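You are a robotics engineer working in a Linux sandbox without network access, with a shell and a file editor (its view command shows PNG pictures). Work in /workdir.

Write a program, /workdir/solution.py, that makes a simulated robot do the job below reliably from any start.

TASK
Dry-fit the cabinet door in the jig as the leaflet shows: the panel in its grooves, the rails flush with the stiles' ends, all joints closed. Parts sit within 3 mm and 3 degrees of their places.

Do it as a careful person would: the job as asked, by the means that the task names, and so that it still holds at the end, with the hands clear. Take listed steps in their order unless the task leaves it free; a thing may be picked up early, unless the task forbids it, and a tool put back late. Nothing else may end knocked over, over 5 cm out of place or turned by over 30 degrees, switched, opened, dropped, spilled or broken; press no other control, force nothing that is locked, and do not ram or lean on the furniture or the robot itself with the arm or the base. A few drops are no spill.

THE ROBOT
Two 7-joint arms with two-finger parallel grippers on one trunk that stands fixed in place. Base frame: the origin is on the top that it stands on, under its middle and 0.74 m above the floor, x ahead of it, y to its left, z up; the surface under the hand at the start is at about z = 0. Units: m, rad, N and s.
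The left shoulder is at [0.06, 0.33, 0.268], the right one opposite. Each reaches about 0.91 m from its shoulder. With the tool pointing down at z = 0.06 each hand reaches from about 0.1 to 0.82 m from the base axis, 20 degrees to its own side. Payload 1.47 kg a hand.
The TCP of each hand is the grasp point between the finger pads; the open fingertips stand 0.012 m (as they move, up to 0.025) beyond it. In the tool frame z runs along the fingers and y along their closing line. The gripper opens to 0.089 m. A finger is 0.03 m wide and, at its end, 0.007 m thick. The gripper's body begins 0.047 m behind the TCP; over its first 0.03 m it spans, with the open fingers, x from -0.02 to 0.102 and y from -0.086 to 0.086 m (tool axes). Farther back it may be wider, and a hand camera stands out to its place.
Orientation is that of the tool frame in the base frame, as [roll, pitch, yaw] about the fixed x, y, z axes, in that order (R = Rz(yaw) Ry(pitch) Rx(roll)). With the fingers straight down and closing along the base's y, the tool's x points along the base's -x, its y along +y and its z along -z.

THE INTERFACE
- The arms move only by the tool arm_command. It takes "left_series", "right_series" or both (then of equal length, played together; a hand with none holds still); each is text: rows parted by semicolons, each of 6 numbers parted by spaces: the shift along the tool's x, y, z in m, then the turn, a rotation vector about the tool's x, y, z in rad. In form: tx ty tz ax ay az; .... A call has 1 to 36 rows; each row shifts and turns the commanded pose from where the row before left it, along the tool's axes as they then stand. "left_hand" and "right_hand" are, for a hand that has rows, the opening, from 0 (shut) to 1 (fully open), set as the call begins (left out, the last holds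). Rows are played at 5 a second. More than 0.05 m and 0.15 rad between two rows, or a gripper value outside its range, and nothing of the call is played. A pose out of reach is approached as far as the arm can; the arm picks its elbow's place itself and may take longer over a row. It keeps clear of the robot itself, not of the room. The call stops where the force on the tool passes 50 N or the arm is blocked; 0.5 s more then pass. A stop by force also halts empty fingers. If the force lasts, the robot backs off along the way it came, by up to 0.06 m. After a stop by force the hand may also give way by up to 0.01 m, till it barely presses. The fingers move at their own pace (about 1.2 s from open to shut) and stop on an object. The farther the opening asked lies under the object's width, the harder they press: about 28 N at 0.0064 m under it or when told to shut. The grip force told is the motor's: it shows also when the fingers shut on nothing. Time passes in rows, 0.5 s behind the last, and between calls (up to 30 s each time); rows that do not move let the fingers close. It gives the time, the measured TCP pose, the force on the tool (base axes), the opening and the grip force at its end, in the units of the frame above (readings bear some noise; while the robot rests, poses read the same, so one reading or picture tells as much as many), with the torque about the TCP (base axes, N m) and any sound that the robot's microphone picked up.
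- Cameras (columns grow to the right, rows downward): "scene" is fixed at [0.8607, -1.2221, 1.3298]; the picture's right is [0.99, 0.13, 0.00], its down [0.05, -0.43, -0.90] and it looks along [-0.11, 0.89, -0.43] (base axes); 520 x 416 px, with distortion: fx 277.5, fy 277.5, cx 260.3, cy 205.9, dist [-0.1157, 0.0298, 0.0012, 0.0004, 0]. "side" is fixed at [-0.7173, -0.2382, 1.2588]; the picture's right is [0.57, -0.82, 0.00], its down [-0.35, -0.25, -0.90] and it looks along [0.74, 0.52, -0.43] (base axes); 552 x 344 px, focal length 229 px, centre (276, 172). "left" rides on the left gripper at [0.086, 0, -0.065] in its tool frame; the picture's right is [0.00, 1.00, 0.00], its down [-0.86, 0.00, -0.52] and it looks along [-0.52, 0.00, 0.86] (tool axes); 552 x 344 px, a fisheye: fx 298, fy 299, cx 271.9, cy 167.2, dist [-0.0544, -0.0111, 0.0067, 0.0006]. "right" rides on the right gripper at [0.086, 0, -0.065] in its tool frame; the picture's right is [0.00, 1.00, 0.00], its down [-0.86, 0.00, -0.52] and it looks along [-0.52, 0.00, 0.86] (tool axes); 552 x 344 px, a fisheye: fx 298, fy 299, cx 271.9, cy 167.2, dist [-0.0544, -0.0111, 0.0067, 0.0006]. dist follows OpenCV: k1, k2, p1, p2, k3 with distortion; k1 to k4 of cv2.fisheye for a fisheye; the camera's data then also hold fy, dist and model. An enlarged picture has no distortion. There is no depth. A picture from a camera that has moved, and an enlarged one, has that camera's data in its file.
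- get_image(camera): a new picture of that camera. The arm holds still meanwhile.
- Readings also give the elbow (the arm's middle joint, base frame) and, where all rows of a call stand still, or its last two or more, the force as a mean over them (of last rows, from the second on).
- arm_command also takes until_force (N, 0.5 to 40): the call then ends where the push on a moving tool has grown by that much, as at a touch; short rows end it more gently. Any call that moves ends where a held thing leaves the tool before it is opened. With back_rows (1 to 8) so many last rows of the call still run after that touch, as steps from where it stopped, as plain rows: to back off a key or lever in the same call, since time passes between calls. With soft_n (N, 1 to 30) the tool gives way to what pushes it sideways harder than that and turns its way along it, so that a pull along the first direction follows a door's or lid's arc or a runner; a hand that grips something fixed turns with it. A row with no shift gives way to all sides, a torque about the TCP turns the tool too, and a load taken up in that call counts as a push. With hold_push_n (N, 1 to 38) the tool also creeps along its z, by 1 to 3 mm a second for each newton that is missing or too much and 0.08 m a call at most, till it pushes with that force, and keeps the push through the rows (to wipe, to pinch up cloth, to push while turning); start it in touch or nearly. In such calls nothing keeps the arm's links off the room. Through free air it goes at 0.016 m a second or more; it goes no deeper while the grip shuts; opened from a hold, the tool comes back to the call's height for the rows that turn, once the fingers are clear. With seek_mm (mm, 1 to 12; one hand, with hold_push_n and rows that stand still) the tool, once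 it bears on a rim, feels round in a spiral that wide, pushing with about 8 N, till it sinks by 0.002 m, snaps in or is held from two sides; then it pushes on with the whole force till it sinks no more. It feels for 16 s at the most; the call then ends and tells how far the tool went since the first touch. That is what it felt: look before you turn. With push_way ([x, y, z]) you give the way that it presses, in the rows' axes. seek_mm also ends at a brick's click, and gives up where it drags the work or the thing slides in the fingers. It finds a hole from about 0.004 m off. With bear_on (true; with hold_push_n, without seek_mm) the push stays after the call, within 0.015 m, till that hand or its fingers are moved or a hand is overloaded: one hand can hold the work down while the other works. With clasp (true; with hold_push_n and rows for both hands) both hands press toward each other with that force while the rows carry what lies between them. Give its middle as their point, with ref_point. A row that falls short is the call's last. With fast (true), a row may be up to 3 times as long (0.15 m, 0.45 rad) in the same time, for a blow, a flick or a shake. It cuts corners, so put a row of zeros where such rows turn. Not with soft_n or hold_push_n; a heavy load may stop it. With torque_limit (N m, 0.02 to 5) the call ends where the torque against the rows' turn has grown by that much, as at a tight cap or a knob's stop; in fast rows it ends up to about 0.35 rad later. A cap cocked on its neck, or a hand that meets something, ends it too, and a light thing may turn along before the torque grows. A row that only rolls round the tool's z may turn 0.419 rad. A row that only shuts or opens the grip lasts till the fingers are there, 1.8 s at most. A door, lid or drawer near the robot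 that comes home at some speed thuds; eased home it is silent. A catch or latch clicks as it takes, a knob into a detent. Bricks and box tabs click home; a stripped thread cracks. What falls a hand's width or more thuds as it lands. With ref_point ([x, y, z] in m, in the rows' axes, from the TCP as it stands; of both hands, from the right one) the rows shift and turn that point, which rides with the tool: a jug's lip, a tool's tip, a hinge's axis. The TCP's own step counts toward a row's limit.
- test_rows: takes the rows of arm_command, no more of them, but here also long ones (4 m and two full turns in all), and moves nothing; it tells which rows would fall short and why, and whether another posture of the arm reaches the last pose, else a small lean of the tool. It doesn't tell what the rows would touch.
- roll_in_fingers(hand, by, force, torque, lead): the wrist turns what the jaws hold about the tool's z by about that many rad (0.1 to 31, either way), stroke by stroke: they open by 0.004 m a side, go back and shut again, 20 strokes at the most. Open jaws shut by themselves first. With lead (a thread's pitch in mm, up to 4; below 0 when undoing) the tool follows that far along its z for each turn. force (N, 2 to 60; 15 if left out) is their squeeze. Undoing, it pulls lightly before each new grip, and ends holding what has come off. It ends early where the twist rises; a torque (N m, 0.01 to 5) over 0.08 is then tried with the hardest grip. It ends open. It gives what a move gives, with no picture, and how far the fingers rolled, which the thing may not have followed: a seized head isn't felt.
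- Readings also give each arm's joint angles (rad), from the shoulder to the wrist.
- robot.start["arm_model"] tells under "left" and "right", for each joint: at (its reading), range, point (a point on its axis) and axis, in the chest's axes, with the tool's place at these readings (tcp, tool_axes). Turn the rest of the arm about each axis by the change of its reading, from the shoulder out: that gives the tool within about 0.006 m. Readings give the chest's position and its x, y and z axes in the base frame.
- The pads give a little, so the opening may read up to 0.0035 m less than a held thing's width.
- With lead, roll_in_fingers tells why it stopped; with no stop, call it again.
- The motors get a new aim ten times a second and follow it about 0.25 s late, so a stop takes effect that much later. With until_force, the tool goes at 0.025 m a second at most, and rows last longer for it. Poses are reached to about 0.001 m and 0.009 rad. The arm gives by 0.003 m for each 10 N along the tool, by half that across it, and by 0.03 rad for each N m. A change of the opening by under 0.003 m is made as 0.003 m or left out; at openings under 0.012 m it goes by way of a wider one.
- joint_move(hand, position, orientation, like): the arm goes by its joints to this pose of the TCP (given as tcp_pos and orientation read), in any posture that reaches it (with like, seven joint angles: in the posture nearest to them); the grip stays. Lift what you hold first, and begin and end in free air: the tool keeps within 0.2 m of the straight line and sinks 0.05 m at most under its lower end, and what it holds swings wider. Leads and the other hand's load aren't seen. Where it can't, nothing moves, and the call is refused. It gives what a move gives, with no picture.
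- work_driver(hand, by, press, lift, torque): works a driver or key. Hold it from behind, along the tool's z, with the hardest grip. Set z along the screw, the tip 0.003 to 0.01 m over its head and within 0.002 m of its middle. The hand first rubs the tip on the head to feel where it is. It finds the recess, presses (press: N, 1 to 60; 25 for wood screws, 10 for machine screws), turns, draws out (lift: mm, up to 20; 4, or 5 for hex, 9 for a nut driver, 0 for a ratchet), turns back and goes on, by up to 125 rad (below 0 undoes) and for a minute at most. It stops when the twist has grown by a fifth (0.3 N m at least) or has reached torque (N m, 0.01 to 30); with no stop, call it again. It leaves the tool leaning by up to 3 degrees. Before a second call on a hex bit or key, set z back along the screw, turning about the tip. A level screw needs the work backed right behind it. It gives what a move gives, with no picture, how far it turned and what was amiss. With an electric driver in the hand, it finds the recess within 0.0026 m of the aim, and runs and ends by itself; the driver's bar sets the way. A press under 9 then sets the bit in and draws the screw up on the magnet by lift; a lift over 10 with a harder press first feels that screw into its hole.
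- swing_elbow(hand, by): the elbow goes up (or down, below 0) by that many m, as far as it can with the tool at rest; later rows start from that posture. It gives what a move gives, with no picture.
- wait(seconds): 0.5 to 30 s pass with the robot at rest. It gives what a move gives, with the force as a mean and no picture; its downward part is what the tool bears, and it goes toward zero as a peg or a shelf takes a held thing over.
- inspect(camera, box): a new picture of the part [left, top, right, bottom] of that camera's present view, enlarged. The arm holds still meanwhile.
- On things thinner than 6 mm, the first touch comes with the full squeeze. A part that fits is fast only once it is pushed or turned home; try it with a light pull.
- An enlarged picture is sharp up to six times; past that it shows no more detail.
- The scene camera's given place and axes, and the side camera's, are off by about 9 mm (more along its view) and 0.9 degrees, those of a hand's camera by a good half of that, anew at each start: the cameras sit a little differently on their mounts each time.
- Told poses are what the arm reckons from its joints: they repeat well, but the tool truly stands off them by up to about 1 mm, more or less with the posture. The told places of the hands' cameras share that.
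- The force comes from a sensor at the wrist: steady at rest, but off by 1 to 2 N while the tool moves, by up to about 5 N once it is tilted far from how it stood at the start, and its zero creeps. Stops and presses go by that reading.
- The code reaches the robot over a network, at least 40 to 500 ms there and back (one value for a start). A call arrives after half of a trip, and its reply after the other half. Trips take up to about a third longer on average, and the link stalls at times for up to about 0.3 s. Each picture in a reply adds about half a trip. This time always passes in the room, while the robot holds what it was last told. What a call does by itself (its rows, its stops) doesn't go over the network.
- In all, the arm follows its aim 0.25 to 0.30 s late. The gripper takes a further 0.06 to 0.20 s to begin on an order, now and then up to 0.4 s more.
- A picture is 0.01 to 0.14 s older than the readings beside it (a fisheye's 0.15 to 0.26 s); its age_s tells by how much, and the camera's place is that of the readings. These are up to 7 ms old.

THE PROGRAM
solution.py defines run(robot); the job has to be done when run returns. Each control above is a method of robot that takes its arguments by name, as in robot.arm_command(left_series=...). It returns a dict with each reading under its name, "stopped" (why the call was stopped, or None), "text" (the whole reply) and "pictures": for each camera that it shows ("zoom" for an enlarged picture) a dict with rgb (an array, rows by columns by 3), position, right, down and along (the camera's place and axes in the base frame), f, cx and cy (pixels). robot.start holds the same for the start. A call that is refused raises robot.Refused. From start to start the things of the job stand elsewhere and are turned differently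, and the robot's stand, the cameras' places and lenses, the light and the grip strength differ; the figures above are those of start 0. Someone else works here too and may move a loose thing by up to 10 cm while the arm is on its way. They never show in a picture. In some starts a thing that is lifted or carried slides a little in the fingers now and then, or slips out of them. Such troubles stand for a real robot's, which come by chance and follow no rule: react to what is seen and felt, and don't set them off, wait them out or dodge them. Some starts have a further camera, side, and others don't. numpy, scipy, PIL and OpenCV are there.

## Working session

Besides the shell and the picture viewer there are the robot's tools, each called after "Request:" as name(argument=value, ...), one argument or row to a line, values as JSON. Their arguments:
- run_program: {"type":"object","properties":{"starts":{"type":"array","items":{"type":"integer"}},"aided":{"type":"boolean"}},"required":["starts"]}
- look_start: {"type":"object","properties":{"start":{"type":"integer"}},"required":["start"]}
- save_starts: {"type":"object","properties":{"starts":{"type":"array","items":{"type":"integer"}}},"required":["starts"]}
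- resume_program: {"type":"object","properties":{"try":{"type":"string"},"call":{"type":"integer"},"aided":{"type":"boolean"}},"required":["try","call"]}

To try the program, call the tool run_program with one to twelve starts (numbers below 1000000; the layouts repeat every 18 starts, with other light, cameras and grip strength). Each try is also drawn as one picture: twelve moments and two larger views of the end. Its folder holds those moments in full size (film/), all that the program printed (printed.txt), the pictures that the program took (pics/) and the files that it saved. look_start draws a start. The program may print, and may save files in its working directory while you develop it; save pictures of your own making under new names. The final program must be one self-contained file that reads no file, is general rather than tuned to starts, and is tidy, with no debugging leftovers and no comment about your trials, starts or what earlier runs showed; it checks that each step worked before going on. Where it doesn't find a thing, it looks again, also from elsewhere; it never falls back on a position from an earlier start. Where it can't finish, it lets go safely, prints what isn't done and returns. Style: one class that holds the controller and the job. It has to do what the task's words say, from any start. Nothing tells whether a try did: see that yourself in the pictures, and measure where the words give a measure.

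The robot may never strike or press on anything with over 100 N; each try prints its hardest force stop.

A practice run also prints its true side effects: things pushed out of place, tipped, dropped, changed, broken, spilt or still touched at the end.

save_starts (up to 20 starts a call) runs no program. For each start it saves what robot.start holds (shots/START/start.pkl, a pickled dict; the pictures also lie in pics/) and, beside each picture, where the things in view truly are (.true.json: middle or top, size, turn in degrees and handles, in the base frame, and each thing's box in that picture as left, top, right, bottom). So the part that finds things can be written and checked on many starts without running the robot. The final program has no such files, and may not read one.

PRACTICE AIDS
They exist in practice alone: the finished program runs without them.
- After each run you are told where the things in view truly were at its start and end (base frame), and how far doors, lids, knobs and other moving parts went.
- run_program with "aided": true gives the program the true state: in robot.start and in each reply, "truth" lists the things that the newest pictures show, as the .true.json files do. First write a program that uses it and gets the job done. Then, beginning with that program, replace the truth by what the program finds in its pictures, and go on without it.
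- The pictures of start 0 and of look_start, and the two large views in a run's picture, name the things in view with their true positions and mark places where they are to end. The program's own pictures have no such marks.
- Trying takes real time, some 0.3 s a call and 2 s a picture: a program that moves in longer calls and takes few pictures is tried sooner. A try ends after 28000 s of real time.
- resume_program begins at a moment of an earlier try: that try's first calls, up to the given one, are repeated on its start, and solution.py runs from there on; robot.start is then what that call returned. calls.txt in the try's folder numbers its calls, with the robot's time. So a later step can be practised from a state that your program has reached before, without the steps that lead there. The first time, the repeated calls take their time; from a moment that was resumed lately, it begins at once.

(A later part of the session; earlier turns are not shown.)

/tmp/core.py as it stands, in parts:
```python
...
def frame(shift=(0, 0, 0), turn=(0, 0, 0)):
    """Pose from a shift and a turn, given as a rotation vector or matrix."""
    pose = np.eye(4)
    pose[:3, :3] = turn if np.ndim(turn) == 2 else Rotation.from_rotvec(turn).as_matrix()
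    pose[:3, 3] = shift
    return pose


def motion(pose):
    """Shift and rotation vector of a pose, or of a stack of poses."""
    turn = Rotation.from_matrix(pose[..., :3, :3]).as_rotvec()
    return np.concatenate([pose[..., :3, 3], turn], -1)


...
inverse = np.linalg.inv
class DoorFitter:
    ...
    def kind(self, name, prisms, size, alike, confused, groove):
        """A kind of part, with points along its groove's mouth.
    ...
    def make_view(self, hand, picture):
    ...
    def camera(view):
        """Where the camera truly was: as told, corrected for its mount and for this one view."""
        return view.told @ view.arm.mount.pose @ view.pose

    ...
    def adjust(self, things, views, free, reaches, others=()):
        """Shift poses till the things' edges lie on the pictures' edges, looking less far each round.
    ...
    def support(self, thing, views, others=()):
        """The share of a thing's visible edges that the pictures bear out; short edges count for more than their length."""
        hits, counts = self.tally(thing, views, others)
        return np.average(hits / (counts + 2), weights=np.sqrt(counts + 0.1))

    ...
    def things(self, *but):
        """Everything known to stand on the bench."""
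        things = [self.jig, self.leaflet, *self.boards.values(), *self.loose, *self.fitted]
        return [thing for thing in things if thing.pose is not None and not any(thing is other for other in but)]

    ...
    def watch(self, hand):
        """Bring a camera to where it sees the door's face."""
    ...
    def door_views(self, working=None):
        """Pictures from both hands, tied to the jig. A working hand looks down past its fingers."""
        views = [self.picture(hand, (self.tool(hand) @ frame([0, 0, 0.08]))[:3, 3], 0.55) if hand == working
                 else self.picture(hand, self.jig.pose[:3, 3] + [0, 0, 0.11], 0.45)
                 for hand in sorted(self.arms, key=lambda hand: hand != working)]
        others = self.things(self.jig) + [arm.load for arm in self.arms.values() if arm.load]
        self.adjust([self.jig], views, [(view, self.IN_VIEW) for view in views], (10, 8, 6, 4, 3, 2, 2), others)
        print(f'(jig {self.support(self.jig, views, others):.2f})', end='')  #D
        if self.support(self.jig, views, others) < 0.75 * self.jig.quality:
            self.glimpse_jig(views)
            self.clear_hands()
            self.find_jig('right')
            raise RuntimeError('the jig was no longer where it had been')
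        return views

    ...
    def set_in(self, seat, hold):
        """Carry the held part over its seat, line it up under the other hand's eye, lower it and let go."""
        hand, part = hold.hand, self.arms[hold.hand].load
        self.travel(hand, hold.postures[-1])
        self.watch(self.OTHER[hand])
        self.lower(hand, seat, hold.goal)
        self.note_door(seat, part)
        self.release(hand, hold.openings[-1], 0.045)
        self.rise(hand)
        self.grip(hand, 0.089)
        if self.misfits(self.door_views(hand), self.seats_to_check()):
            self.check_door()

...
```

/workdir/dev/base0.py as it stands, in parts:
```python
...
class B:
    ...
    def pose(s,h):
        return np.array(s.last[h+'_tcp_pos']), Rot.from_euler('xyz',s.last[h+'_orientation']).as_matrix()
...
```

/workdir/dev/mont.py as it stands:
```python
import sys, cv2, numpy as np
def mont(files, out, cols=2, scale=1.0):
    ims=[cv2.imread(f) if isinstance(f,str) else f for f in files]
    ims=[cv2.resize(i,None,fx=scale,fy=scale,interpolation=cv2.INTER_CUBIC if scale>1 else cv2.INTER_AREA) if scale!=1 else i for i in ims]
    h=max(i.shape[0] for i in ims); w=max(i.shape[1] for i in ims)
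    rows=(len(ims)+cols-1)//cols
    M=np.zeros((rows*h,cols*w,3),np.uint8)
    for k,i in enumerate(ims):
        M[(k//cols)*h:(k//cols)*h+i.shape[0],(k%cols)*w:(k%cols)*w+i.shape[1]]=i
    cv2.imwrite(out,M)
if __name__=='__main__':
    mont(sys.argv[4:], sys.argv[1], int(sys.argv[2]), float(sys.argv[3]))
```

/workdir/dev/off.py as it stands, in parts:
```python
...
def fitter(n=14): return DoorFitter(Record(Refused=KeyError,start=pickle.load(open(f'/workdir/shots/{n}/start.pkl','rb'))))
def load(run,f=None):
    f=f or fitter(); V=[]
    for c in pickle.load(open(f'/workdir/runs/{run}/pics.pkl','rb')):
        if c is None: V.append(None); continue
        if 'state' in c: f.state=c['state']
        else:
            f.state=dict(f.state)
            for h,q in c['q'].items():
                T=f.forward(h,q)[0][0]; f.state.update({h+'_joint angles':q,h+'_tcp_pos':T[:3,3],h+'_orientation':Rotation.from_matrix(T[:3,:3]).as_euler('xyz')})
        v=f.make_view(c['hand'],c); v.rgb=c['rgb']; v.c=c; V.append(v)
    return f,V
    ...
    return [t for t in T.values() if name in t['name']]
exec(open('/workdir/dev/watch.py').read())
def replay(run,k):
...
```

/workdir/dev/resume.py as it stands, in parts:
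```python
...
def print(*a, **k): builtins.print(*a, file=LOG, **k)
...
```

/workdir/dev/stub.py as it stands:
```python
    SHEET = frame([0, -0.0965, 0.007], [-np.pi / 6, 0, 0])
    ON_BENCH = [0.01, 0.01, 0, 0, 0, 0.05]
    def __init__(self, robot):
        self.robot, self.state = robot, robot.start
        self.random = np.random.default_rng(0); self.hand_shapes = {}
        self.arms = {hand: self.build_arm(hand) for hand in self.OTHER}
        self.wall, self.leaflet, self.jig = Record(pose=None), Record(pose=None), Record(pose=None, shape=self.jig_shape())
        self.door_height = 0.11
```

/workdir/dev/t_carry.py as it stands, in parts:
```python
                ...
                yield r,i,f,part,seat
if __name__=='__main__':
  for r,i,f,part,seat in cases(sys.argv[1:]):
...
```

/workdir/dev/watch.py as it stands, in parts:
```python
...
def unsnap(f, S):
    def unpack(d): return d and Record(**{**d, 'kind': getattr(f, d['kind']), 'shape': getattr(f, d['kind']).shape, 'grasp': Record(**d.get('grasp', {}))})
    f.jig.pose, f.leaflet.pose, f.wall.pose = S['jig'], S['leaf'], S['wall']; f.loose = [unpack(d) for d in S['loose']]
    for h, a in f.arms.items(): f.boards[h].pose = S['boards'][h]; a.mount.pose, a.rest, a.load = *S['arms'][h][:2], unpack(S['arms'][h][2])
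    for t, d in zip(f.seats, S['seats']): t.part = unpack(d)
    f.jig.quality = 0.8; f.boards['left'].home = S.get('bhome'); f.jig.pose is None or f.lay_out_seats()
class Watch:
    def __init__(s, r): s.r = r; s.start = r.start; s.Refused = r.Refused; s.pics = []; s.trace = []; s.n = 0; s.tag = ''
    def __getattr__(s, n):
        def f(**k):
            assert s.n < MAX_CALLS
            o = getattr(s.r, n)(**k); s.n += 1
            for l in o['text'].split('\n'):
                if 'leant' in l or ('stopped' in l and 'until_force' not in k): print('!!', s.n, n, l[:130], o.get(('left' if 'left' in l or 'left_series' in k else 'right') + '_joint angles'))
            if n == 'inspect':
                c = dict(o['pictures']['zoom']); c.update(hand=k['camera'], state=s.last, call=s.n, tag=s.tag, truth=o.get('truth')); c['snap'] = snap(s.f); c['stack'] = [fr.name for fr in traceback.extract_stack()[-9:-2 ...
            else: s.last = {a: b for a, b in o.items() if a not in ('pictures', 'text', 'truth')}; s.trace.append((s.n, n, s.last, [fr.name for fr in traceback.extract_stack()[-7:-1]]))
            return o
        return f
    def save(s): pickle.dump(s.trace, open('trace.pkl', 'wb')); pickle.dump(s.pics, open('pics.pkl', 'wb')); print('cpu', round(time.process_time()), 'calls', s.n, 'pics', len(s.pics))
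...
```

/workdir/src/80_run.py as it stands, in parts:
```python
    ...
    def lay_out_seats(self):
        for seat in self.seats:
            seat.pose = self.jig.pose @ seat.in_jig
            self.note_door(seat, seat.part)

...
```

```bash
cd /workdir; grep -h -A8 '"door jig"' shots/0/pics/*scene*.true.json | head -20; cat > dev/t_joint.py <<'E'
from off import *
from builtins import print
import core
exec(open('/workdir/dev/watch.py').read().split('class Watch')[0])
def case(run):
    cache=f'/tmp/joint_{run}.pkl'
    if not os.path.exists(cache):
        P=pickle.load(open(f'runs/{run}/pics.pkl','rb'))
        cal=[i for i,c in enumerate(P) if 'find_jig' in c['stack']]
        R=cal[:4]; L=[i for i in cal if P[i]['hand']=='left'][:4]; O=[i for i,c in enumerate(P) if 'check_door' in c['stack']][-2:]
        pickle.dump(([P[i] for i in R],[P[i] for i in L],[P[i] for i in O],P[L[-1]+1]['snap']),open(cache,'wb'))
    R,L,O,S=pickle.load(open(cache,'rb')); f=fitter(); unsnap(f,S)
    def mk(c): f.state=c['state']; return f.make_view(c['hand'],c)
    door=[Record(shape=t.kind.shape,pose=t.pose) for t,d in zip(f.seats,O[0]['snap']['seats']) if d] if O else []
    return f,[mk(c) for c in R],[mk(c) for c in L],[mk(c) for c in O],door
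def joint(f,views,door=(),per=0,reaches=(8,6,6,4,4,3,3,2,2,2)):
    keep=f.jig.pose,[a.mount.pose for a in f.arms.values()]
    free=[(f.jig,f.ON_BENCH)]+[(a.mount,f.ON_MOUNT) for a in f.arms.values()]+([(v,f.IN_VIEW*per) for v in views] if per else [])
    f.adjust([f.jig],views,free,reaches,door)
    out=[*f.jig.pose[:2,3],motion(f.jig.pose)[5],f.support(f.jig,views,door)]
    for v in views: v.pose=np.eye(4)
    f.jig.pose=keep[0]
    for a,p in zip(f.arms.values(),keep[1]): a.mount.pose=p
    return out
if __name__=='__main__':
  for run in sys.argv[1:]:
    try: f,R,L,O,door=case(run)
    except Exception as e: print(run,'skip',repr(e)); continue
    res=[[*f.jig.pose[:2,3],motion(f.jig.pose)[5],f.support(f.jig,R+L)],joint(f,R+L),joint(f,R+L,per=.3),joint(f,R+L+O,door),joint(f,R+L+O,door,per=.3)]
    pickle.dump(res,open(f'/tmp/jres_{run}.pkl','wb'))
    print(run,int(run.split('start')[1])%18,len(O),np.round(np.array(res)[:,2]*1000),np.round(np.array(res)[:,3],2),flush=True)
E
A=$(cd runs; ls -d 043_* 045_* 047_* 049_* 050_* | awk 'NR%2'); B=$(cd runs; ls -d 043_* 045_* 047_* 049_* 050_* | awk 'NR%2==0'); (timeout 560 dev/py dev/t_joint.py $A > /tmp/ja.txt 2>&1 & sleep 2; timeout 560 dev/py dev/t_joint.py $B > /tmp/jb.txt 2>&1; wait); cat /tmp/ja.txt /tmp/jb.txt | sort -k2,2n
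```

```text
{"time_s": 0.0, "things": [{"name": "door jig", "centre": [0.466, 0.02, 0.055], "size": [0.29, 0.14, 0.11], "yaw": -102.0, "tilt": 0, "foot_top_z": [0.0, 0.11], "box": [201, 275, 241, 323]}, {"name": "grooved stile", "centre": [0.539, -0.248, 0.038], "size": [0.24, 0.019, 0.057], "yaw": -179.0, "tilt": 0, "foot_top_z": [0.009, 0.066], "box": [201, 328, 245, 343]}, {"name": "tenoned rail", "centre": [0.585, 0.444, 0.047], "size": [0.057, 0.019, 0.095], "yaw": 179.0, "tilt": 0, "foot_top_z": [0.0, 0.095], "box": [248, 252, 256, 263]}, {"name": "tenoned rail", "centre": [0.362, 0.337, 0.015], "size": [0.057, 0.019, 0.095], "yaw": -174.0, "tilt": 91, "foot_top_z": [0.0, 0.03], "box": [217, 265, 224, 272]}, {"name": "thin door panel", "centre": [0.43, 0.389, 0.056], "size": [0.144, 0.006, 0.094], "yaw": 86.0, "tilt": 0, "foot_top_z": [0.009, 0.103], "box": [226, 249, 233, 270]}, {"name": "grooved stile", "centre": [0.518, -0.283, 0.038], "size": [0.24, 0.019, 0.057], "yaw": -180.0, "tilt": 180, "foot_top_z": [0.009, 0.066], "box": [196, 333, 241, 348]}, {"name": "leaflet", "centre": [0.197, 0.043, 0.133], "size": [0.42, 0.193, 0.265], "yaw": 80.0, "tilt": 0, "foot_top_z": [0.0, 0.265], "box": [149, 248, 211, 324]}, {"name": "rail board", "centre": [0.475, 0.386, 0.012], "size": [0.19, 0.17, 0.023], "yaw": 86.0, "tilt": 0, "foot_top_z": [0.0, 0.023], "box": [220, 256, 248, 276]}, {"name": "stile board", "centre": [0.518, -0.248, 0.011], "size": [0.15, 0.26, 0.021], "yaw": 90.0, "tilt": 0, "foot_top_z": [0.0, 0.021], "box": [193, 325, 245, 354]}]}
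043_start220 skip IndexError('list index out of range')
043_start221 skip IndexError('list index out of range')
043_start222 skip IndexError('list index out of range')
043_start223 skip IndexError('list index out of range')
043_start224 skip IndexError('list index out of range')
043_start225 skip IndexError('list index out of range')
043_start226 skip IndexError('list index out of range')
043_start227 skip IndexError('list index out of range')
043_start228 skip IndexError('list index out of range')
043_start229 skip IndexError('list index out of range')
043_start230 skip IndexError('list index out of range')
043_start231 skip IndexError('list index out of range')
045_start312 skip IndexError('list index out of range')
045_start313 skip IndexError('list index out of range')
045_start314 skip IndexError('list index out of range')
045_start315 skip IndexError('list index out of range')
045_start316 skip IndexError('list index out of range')
045_start317 skip IndexError('list index out of range')
045_start318 skip IndexError('list index out of range')
045_start319 skip IndexError('list index out of range')
045_start320 skip IndexError('list index out of range')
045_start321 skip IndexError('list index out of range')
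045_start322 skip IndexError('list index out of range')
045_start323 skip IndexError('list index out of range')
047_start324 0 2 [1369. 1362. 1360. 1355. 1358.] [0.76 0.81 0.83 0.77 0.81]
050_start342 0 2 [1375. 1372. 1357. 1361. 1358.] [0.62 0.75 0.79 0.74 0.78]
047_start325 1 2 [-39. -30. -30. -30. -30.] [0.75 0.83 0.85 0.82 0.84]
050_start343 1 2 [-21. -24. -26. -29. -28.] [0.7  0.81 0.82 0.79 0.81]
047_start326 2 2 [-301. -300. -298. -303. -302.] [0.81 0.82 0.83 0.81 0.83]
050_start344 2 2 [-297. -302. -300. -303. -304.] [0.76 0.79 0.8  0.77 0.79]
047_start327 3 2 [-582. -604. -594. -594. -595.] [0.73 0.82 0.83 0.8  0.82]
050_start345 3 2 [-588. -560. -578. -578. -585.] [0.66 0.77 0.8  0.72 0.79]
047_start328 4 2 [1558. 1579. 1557. 1556. 1557.] [0.78 0.83 0.84 0.78 0.83]
050_start346 4 2 [1554. 1551. 1557. 1544. 1556.] [0.68 0.72 0.81 0.68 0.8 ]
047_start329 5 2 [438. 441. 439. 441. 439.] [0.82 0.82 0.83 0.82 0.83]
050_start347 5 2 [437. 445. 442. 442. 442.] [0.76 0.81 0.82 0.8  0.82]
047_start330 6 2 [-649. -640. -652. -649. -654.] [0.72 0.8  0.81 0.77 0.79]
050_start348 6 2 [-653. -683. -664. -675. -663.] [0.71 0.77 0.8  0.73 0.78]
047_start331 7 2 [-121. -138. -132. -131. -129.] [0.65 0.7  0.83 0.7  0.81]
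050_start349 7 2 [-119. -132. -129. -130. -127.] [0.73 0.78 0.81 0.77 0.79]
049_start332 8 2 [-921. -951. -934. -940. -935.] [0.7  0.77 0.79 0.74 0.76]
050_start350 8 2 [-933. -927. -936. -935. -939.] [0.73 0.79 0.8  0.76 0.76]
049_start333 9 2 [-147. -135. -141. -137. -143.] [0.73 0.77 0.81 0.76 0.8 ]
050_start351 9 2 [-139. -152. -149. -147. -146.] [0.72 0.8  0.83 0.77 0.82]
049_start334 10 2 [-1124. -1127. -1129. -1128. -1130.] [0.72 0.8  0.81 0.78 0.78]
049_start335 11 2 [-1115. -1102. -1107. -1110. -1110.] [0.71 0.76 0.8  0.73 0.78]
049_start336 12 2 [-64. -48. -59. -55. -61.] [0.76 0.8  0.81 0.78 0.81]
049_start337 13 2 [-50. -28. -34. -30. -35.] [0.7  0.79 0.82 0.79 0.81]
049_start338 14 2 [-1092. -1100. -1102. -1102. -1104.] [0.7  0.81 0.82 0.79 0.81]
049_start339 15 2 [1003.  989.  994.  995. 1000.] [0.71 0.77 0.81 0.75 0.8 ]
050_start340 16 2 [-1538. -1551. -1538. -1544. -1536.] [0.71 0.79 0.8  0.76 0.8 ]
050_start341 17 2 [199. 187. 190. 190. 191.] [0.7  0.77 0.83 0.77 0.83]
```

```bash
cd /workdir && cat > dev/t_yaw.py <<'E'
from t_joint import *
import re
def gcase(run):
    cache=f'/tmp/gauge_{run}.pkl'
    if not os.path.exists(cache):
        P=pickle.load(open(f'runs/{run}/pics.pkl','rb')); T=pickle.load(open(f'runs/{run}/trace.pkl','rb'))
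        out=[]
        for i,(n,name,s,st) in enumerate(T):
            if st[-3:]==['lower','feel','play'] and T[i-1][3][-3:]==['line_up','feel','play']:
                k=max(j for j,c in enumerate(P) if c['call']<n); j=i
                while T[j+1][3][-3:]==['lower','feel','play']: j+=1
                out.append((P[k-1],P[k],T[i-1][2],T[j][2]))
        pickle.dump(out,open(cache,'wb'))
    return pickle.load(open(cache,'rb'))
def rel(f,a,b,grip,view,S=None):
    unsnap(f,S or a['snap']); f.state=a['state']; hand=a['hand']; V=[f.make_view(c['hand'],c) for c in (a,b)]; part=f.arms[hand].load
    part.pose=f.tool(hand)@part.in_hand
    f.adjust([f.jig],V,[(v,f.IN_VIEW*view) for v in V],(10,8,6,4,3,2,2),f.things(f.jig)+[part])
    tool=f.camera(V[0])@inverse(V[0].told@V[0].arm.mount.pose)@f.tool(hand); part.pose=tool@part.in_hand
    f.adjust([part],V,[(part,f.IN_GRIP*grip)],(8,6,4,3,2,2),f.things())
    M=motion(inverse(f.jig.pose)@part.pose); yaw=np.arctan(np.tan(np.arctan2(*(inverse(f.jig.pose)@part.pose)[[1,0],0])))
    return yaw*1000,M[1]*1000,f.support(f.jig,V[:1],[part,*f.fitted]),f.support(part,V[:1],f.things())
if __name__=='__main__':
  for run in sys.argv[1:]:
    f=fitter(); C=gcase(run)
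    for a,b,s0,s1 in C[:1 if run[-3:] not in('342','348') else 3]:
        h=a['hand']; r=np.array([rel(f,a,b,g,v) for g,v in ((1,1),([1,4,1,1,1,6],1),([1,4,1,1,1,6],3))])
        print(run[-3:],h[0],'down',round(1000*(s0[h+'_tcp_pos'][2]-s1[h+'_tcp_pos'][2])),'dtz %.2f'%(s1[h+'_torque'][2]-s0[h+'_torque'][2]),'yaw',r[:,0].round(),'y',r[:,1].round(1),'jig',r[:,2].round(2),'part',r[:,3].round(2),flush=True)
E
A=$(cd runs; ls -d 047_* 049_* 050_* | awk 'NR%2'); B=$(cd runs; ls -d 047_* 049_* 050_* | awk 'NR%2==0'); (timeout 560 dev/py dev/t_yaw.py $A > /tmp/ja.txt 2>&1 & sleep 2; timeout 560 dev/py dev/t_yaw.py $B > /tmp/jb.txt 2>&1; wait); cat /tmp/ja.txt /tmp/jb.txt | sort -k1,1n
```

```text
324 r down 94 dtz 0.00 yaw [1. 1. 2.] y [ 0.   0.  -0.1] jig [0.86 0.86 0.88] part [0.79 0.79 0.79]
325 r down 94 dtz -0.03 yaw [-1. -1.  0.] y [ 0.1  0.1 -0.2] jig [0.89 0.89 0.86] part [0.86 0.86 0.9 ]
326 r down 95 dtz -0.02 yaw [3. 4. 4.] y [0.3 0.2 0.3] jig [0.89 0.89 0.9 ] part [0.83 0.83 0.85]
327 r down 71 dtz -0.07 yaw [-5. -6.  2.] y [-0.4 -0.3  1.3] jig [0.6  0.6  0.74] part [0.84 0.84 0.85]
328 r down 76 dtz 0.01 yaw [4. 5. 5.] y [-0.9 -1.  -0.8] jig [0.85 0.85 0.85] part [0.81 0.81 0.81]
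329 l down 70 dtz 0.05 yaw [-2. -2. -2.] y [0.4 0.4 0.1] jig [0.86 0.86 0.86] part [0.85 0.84 0.84]
330 r down 95 dtz -0.06 yaw [-3. -4. -3.] y [-0.1 -0.   0.3] jig [0.86 0.86 0.87] part [0.78 0.79 0.8 ]
331 r down 95 dtz -0.01 yaw [1. 2. 2.] y [ 0.2  0.2 -0. ] jig [0.85 0.85 0.86] part [0.85 0.85 0.85]
332 r down 95 dtz -0.06 yaw [-2. -3. -3.] y [0.4 0.3 0.3] jig [0.87 0.87 0.87] part [0.8  0.81 0.81]
333 r down 95 dtz -0.03 yaw [4. 5. 5.] y [0.5 0.5 0.6] jig [0.88 0.88 0.88] part [0.78 0.78 0.79]
334 r down 95 dtz 0.00 yaw [3. 2. 5.] y [-0.1 -0.1 -0.1] jig [0.82 0.82 0.83] part [0.86 0.86 0.87]
335 r down 94 dtz -0.02 yaw [ 8.  9. 11.] y [-0.6 -0.5 -0.5] jig [0.82 0.82 0.84] part [0.81 0.8  0.81]
336 r down 95 dtz -0.01 yaw [5. 6. 5.] y [0.9 0.9 0.8] jig [0.86 0.86 0.87] part [0.74 0.74 0.74]
337 r down 96 dtz 0.16 yaw [ 2.  3. -9.] y [ 0.1  0.1 -0.4] jig [0.7  0.7  0.88] part [0.83 0.83 0.84]
338 r down 93 dtz -0.37 yaw [ 4. -1. -1.] y [-0.1 -1.9 -1.4] jig [0.59 0.78 0.79] part [0.33 0.54 0.53]
339 r down 88 dtz 0.01 yaw [-0. -2. -1.] y [ 0.1  0.2 -0.1] jig [0.88 0.88 0.86] part [0.84 0.84 0.84]
340 l down 95 dtz -0.01 yaw [-3. -3. -5.] y [0.5 0.5 0.2] jig [0.88 0.88 0.89] part [0.84 0.85 0.88]
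341 r down 95 dtz -0.01 yaw [-3. -4. -2.] y [-0.1 -0.1  0.1] jig [0.89 0.89 0.91] part [0.82 0.82 0.82]
342 r down 68 dtz -0.18 yaw [-2. -3. 17.] y [-1.1 -1.2 -2.1] jig [0.51 0.51 0.81] part [0.79 0.79 0.8 ]
342 r down 69 dtz -0.06 yaw [ -5. -10.  12.] y [ 0.5  0.5 -0.5] jig [0.53 0.54 0.83] part [0.73 0.79 0.84]
342 r down 71 dtz -0.24 yaw [ 1.  1. 21.] y [0.8 0.8 0. ] jig [0.56 0.56 0.82] part [0.82 0.82 0.82]
343 r down 14 dtz 0.06 yaw [2. 3. 7.] y [0.2 0.2 0.2] jig [0.85 0.85 0.88] part [0.85 0.85 0.85]
344 r down 95 dtz 0.03 yaw [4. 3. 4.] y [0.5 0.6 0.5] jig [0.83 0.83 0.83] part [0.85 0.85 0.84]
345 r down 95 dtz -0.03 yaw [ 3. 10. 10.] y [-0.   0.1  0.2] jig [0.88 0.88 0.88] part [0.75 0.84 0.84]
346 r down 95 dtz 0.03 yaw [4. 4. 4.] y [0.1 0.2 0.4] jig [0.74 0.74 0.84] part [0.81 0.81 0.79]
347 l down 95 dtz 0.00 yaw [-3. -3. -4.] y [-0.2 -0.2 -0.6] jig [0.85 0.85 0.84] part [0.83 0.83 0.83]
348 r down 67 dtz 0.01 yaw [-2. -3. -1.] y [-1.1 -1.1 -1.2] jig [0.58 0.58 0.58] part [0.87 0.87 0.85]
348 r down 68 dtz 0.01 yaw [11. 10. 16.] y [2.6 2.7 3.5] jig [0.78 0.78 0.85] part [0.86 0.86 0.89]
348 r down 70 dtz -0.02 yaw [-7. -9.  0.] y [-1.  -0.9 -0.4] jig [0.66 0.66 0.78] part [0.85 0.87 0.88]
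349 r down 95 dtz -0.09 yaw [2. 0. 3.] y [-0.1 -0.1 -0. ] jig [0.78 0.78 0.79] part [0.86 0.86 0.86]
350 l down 95 dtz 0.01 yaw [1. 1. 1.] y [0.5 0.5 0.4] jig [0.91 0.91 0.91] part [0.87 0.88 0.88]
351 r down 91 dtz -0.04 yaw [-2. -2. -2.] y [0.2 0.2 0.3] jig [0.9 0.9 0.9] part [0.86 0.86 0.85]
```

```bash
cd /workdir; cat > dev/t_tie.py <<'E'
from t_yaw import *
LONG=(10,8,6,4,3,2,2)
def tie(f,v,others,mode):
    fits=[]
    def go(p,lee,reach):
        v.pose=p; f.adjust([f.jig],[v],[(v,lee)],reach,others); fits.append((f.support(f.jig,[v],others),v.pose))
    go(np.eye(4),f.IN_VIEW,LONG)
    if mode>=1:
        for roll in (0,.015,-.015):
            for r in (LONG,LONG[3:]): go(frame(turn=[0,0,roll]),f.IN_VIEW*1.5,r)
    if mode>=2:
        for s,t in f.random.normal(0,f.IN_VIEW/2,(8,6)).reshape(-1,2,3): go(max(fits,key=lambda e:e[0])[1]@frame(s,t),f.IN_VIEW,LONG[3:])
    v.pose=max(fits,key=lambda e:e[0]+0.02*(e is fits[0]))[1]
def rel2(f,a,b,mode,cal=None):
    unsnap(f,a['snap']); f.state=a['state']; hand=a['hand']
    if cal:
        f.jig.pose=cal[0]; f.lay_out_seats()
        for arm,p in zip(f.arms.values(),cal[1]): arm.mount.pose=p
    V=[f.make_view(c['hand'],c) for c in (a,b)]; part=f.arms[hand].load
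    part.pose=f.tool(hand)@part.in_hand
    for v in V: tie(f,v,f.things(f.jig)+[part],mode)
    tool=f.camera(V[0])@inverse(V[0].told@V[0].arm.mount.pose)@f.tool(hand); part.pose=tool@part.in_hand
    for _ in range(2): f.adjust([part],V,[(part,f.IN_GRIP)],(8,6,4,3,2,2),f.things())
    M=inverse(f.jig.pose)@part.pose
    return np.arctan(M[1,0]/M[0,0])*1000,M[1,3]*1000,*[f.support(f.jig,[v],[part,*f.fitted]) for v in V],f.support(part,V,f.things())
def calibrated(run):
    f,R,L,O,door=case(run); V=R+L
    f.adjust([f.jig],V,[(f.jig,f.ON_BENCH)]+[(a.mount,f.ON_MOUNT) for a in f.arms.values()]+[(v,f.IN_VIEW*.3) for v in V],(8,6,6,4,4,3,3,2,2,2))
    return f.jig.pose,[a.mount.pose for a in f.arms.values()]
if __name__=='__main__':
  for run in sys.argv[1:]:
    f=fitter(); C=gcase(run); cal=calibrated(run); out=[]
    for a,b,s0,s1 in C:
        h=a['hand']; t=time.time(); r=np.array([rel2(f,a,b,m,c) for m,c in ((0,None),(2,None),(0,cal),(1,cal),(2,cal))])
        out.append((a['snap']['arms'][h][2]['kind'],h,1000*(s0[h+'_tcp_pos'][2]-s1[h+'_tcp_pos'][2]),s1[h+'_torque'][2]-s0[h+'_torque'][2],r))
    pickle.dump(out,open(f'/tmp/tie_{run}.pkl','wb')); print(run,round(time.time()-t,1),flush=True)
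E
A=$(cd runs; ls -d 050_* 047_* | awk 'NR%2'); B=$(cd runs; ls -d 050_* 047_* | awk 'NR%2==0'); (timeout 560 dev/py dev/t_tie.py $A > /tmp/ja.txt 2>&1 & sleep 2; timeout 560 dev/py dev/t_tie.py $B > /tmp/jb.txt 2>&1; wait); tail -qn2 /tmp/ja.txt /tmp/jb.txt; cat > /tmp/a.py <<'E'
import pickle,glob,numpy as np
np.set_printoptions(precision=2,suppress=True,linewidth=200)
A=[(p[-7:-4],*e) for p in sorted(glob.glob('/tmp/tie_*.pkl')) for e in pickle.load(open(p,'rb'))]
R=np.array([e[5] for e in A]); print(len(A))
for k,n in ((2,'work'),(3,'watch'),(4,'part')): print(n,R[:,:,k].mean(0),'low',(R[:,:,k]<.7).sum(0))
for e in A:
    if e[5][0,2]<.7 or np.ptp(e[5][:,0])>8: print(e[0],e[1],e[2][0],round(e[3]),'%.2f'%e[4],'yaw',e[5][:,0].round(),'y',e[5][:,1].round(1),'work',e[5][:,2],'part',e[5][[0,1,4],4])
E
dev/py /tmp/a.py
```

```text
050_start348 1.6
050_start350 1.7
050_start349 1.4
050_start351 1.6
122
work [0.81 0.85 0.86 0.86 0.86] low [17  2  0  0  0]
watch [0.78 0.79 0.79 0.79 0.79] low [3 0 0 0 0]
part [0.81 0.81 0.82 0.81 0.81] low [7 7 3 3 2]
325 panel l 98 0.01 yaw [-2.  1. -7. -7. -8.] y [-0.3 -0.4  0.3  0.3  0.3] work [0.85 0.88 0.9  0.9  0.9 ] part [0.85 0.83 0.82]
327 stile r 71 -0.07 yaw [-5.  8. 10. 10. 10.] y [-0.3 -0.5  0.2  0.2  0.2] work [0.6  0.8  0.83 0.83 0.83] part [0.71 0.76 0.75]
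327 stile r 97 -0.45 yaw [-0. 13. 14. 14. 14.] y [-0.3 -0.9  0.   0.   0. ] work [0.66 0.79 0.83 0.83 0.83] part [0.78 0.78 0.83]
327 rail l 15 -0.07 yaw [ 0. -3.  6.  8.  8.] y [-0.  -0.1 -0.1 -0.2 -0.2] work [0.84 0.87 0.86 0.86 0.86] part [0.8  0.8  0.82]
327 rail l 14 0.00 yaw [ 4.  4. 13. 13. 13.] y [0.6 0.6 0.1 0.1 0.1] work [0.87 0.87 0.88 0.88 0.88] part [0.82 0.82 0.83]
327 panel l 101 -0.16 yaw [ 7.  4. 13. 13. 13.] y [ 0.4 -0.   0.   0.   0. ] work [0.87 0.88 0.87 0.87 0.87] part [0.76 0.76 0.84]
328 rail r 14 0.00 yaw [ -2.  -2. -16. -16. -16.] y [-0.2 -0.2  0.2  0.2  0.2] work [0.88 0.88 0.88 0.88 0.88] part [0.85 0.85 0.85]
330 rail r 18 0.00 yaw [ 2. 16.  8.  7.  7.] y [-0.4 -2.1 -0.4 -0.4 -0.4] work [0.55 0.84 0.85 0.85 0.85] part [0.67 0.72 0.87]
331 panel r 99 -0.01 yaw [ 6.  6. 15. 15. 15.] y [ 0.1  0.1 -0.  -0.  -0. ] work [0.91 0.91 0.88 0.88 0.88] part [0.77 0.77 0.82]
342 stile r 69 -0.06 yaw [-8. 13. 11. 11. 11.] y [ 0.6 -0.3 -1.  -1.  -1. ] work [0.54 0.84 0.85 0.85 0.85] part [0.76 0.8  0.84]
342 stile r 68 -0.18 yaw [-3. 20. 14. 14. 14.] y [-1.1 -1.8 -2.4 -2.4 -2.4] work [0.51 0.78 0.83 0.83 0.83] part [0.73 0.79 0.79]
342 stile r 71 -0.24 yaw [ 1. 21. 19. 19. 19.] y [ 0.8  0.7 -0.7 -0.7 -0.7] work [0.56 0.8  0.85 0.85 0.85] part [0.7  0.77 0.78]
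342 stile r 69 0.00 yaw [ 3. 26. 23. 23. 23.] y [-1.5 -1.7 -3.1 -3.1 -3.1] work [0.5  0.79 0.82 0.82 0.82] part [0.77 0.8  0.82]
342 stile r 63 -0.01 yaw [ 7. 28. 21. 21. 22.] y [ 0.1  0.  -0.8 -0.8 -0.8] work [0.54 0.79 0.85 0.85 0.84] part [0.73 0.75 0.76]
342 stile r 69 -0.12 yaw [ 2. 21. 17. 17. 17.] y [ 0.1 -0.1 -1.1 -1.1 -1.1] work [0.54 0.8  0.85 0.85 0.85] part [0.73 0.77 0.77]
342 stile r 94 -0.39 yaw [-3. 20. 16. 16. 16.] y [ 0.3 -0.6  0.2  0.2  0.2] work [0.44 0.87 0.86 0.86 0.86] part [0.75 0.78 0.79]
342 rail l 14 0.00 yaw [ 3.  4. 17. 17. 17.] y [ 0.2  0.1 -0.1 -0.1 -0.1] work [0.81 0.81 0.81 0.81 0.81] part [0.79 0.79 0.81]
342 rail l 14 -0.02 yaw [ 3.  1. 13. 13. 13.] y [ 0.4 -0.5 -0.4 -0.4 -0.4] work [0.84 0.86 0.86 0.86 0.86] part [0.79 0.78 0.83]
342 panel l 15 -0.01 yaw [ 1.  1. 22. 22. 22.] y [ 0.1  0.1 -1.5 -1.5 -1.5] work [0.74 0.75 0.8  0.8  0.8 ] part [0.66 0.65 0.76]
342 panel l 12 -0.01 yaw [-3.  0. 22. 22. 22.] y [-0.4 -0.2 -2.1 -2.1 -2.1] work [0.78 0.79 0.84 0.84 0.84] part [0.71 0.64 0.79]
342 panel l 15 0.01 yaw [-2. -1. 19. 19. 19.] y [ 1.   1.  -0.6 -0.6 -0.6] work [0.75 0.77 0.81 0.81 0.81] part [0.68 0.66 0.77]
342 panel l 15 0.00 yaw [ 5.  6. 29. 29. 29.] y [-0.3 -0.2 -2.4 -2.4 -2.4] work [0.75 0.75 0.82 0.82 0.82] part [0.68 0.68 0.74]
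342 panel l 12 0.01 yaw [ 6.  8. 27. 27. 27.] y [ 0.2  0.2 -1.8 -1.8 -1.8] work [0.76 0.78 0.85 0.85 0.85] part [0.69 0.63 0.74]
342 panel l 16 0.03 yaw [-2. -2. 21. 21. 20.] y [ 0.5  0.5 -1.8 -1.8 -1.8] work [0.76 0.77 0.83 0.83 0.83] part [0.68 0.68 0.75]
343 rail r 14 0.00 yaw [ 4. 12.  6.  6.  8.] y [-0.6 -0.  -0.1 -0.1  0. ] work [0.82 0.85 0.84 0.84 0.85] part [0.68 0.68 0.68]
345 stile r 15 -0.05 yaw [ 3.  5. -5. -5. -5.] y [0.9 1.5 0.5 0.5 0.5] work [0.87 0.88 0.87 0.87 0.87] part [0.82 0.85 0.75]
348 stile r 70 -0.02 yaw [-8.  3.  3.  3.  3.] y [-1.  -2.7 -0.2 -0.5 -0.5] work [0.66 0.72 0.86 0.85 0.85] part [0.8  0.74 0.84]
348 stile r 67 0.01 yaw [-3. -3. 15. 18. 16.] y [-1.1 -1.1  1.   0.1 -0. ] work [0.58 0.58 0.86 0.83 0.85] part [0.78 0.78 0.79]
348 stile r 68 0.01 yaw [10. 16. 17. 19. 18.] y [2.6 2.1 3.1 2.6 2.7] work [0.78 0.85 0.87 0.86 0.86] part [0.81 0.78 0.81]
348 stile r 71 -0.05 yaw [-2. -9. 14. 16. 16.] y [-1.8 -1.4  0.1 -0.7 -0.7] work [0.6  0.62 0.86 0.84 0.84] part [0.75 0.74 0.84]
348 stile r 69 -0.04 yaw [-5.  5.  7.  9.  9.] y [0.5 0.3 1.8 0.9 0.6] work [0.63 0.83 0.84 0.85 0.84] part [0.75 0.75 0.75]
348 stile r 71 -0.16 yaw [-1. 16. 14. 16. 15.] y [0.6 2.2 1.8 1.1 1.1] work [0.65 0.83 0.85 0.86 0.86] part [0.81 0.8  0.8 ]
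348 stile r 70 -0.06 yaw [-12.  -0.   2.  -3.  -3.] y [-0.5 -1.3  0.6  0.3  0.3] work [0.66 0.77 0.87 0.8  0.8 ] part [0.79 0.8  0.82]
348 stile r 71 -0.01 yaw [12. 17. 18. 20. 20.] y [0.7 1.3 1.4 0.9 0.8] work [0.8  0.89 0.89 0.87 0.87] part [0.81 0.83 0.8 ]
348 stile r 96 -0.08 yaw [ 3. 13. 13. 13. 13.] y [0.4 0.3 1.2 1.2 1.2] work [0.67 0.85 0.88 0.88 0.88] part [0.74 0.74 0.77]
348 panel l 98 0.00 yaw [-4.  2.  1.  3.  5.] y [0.6 2.1 1.4 2.1 2.3] work [0.8  0.82 0.82 0.82 0.82] part [0.87 0.85 0.83]
349 panel l 99 -0.04 yaw [ 3.  3. 11. 11. 11.] y [0.1 0.1 0.4 0.4 0.9] work [0.89 0.89 0.88 0.88 0.87] part [0.82 0.81 0.8 ]
```

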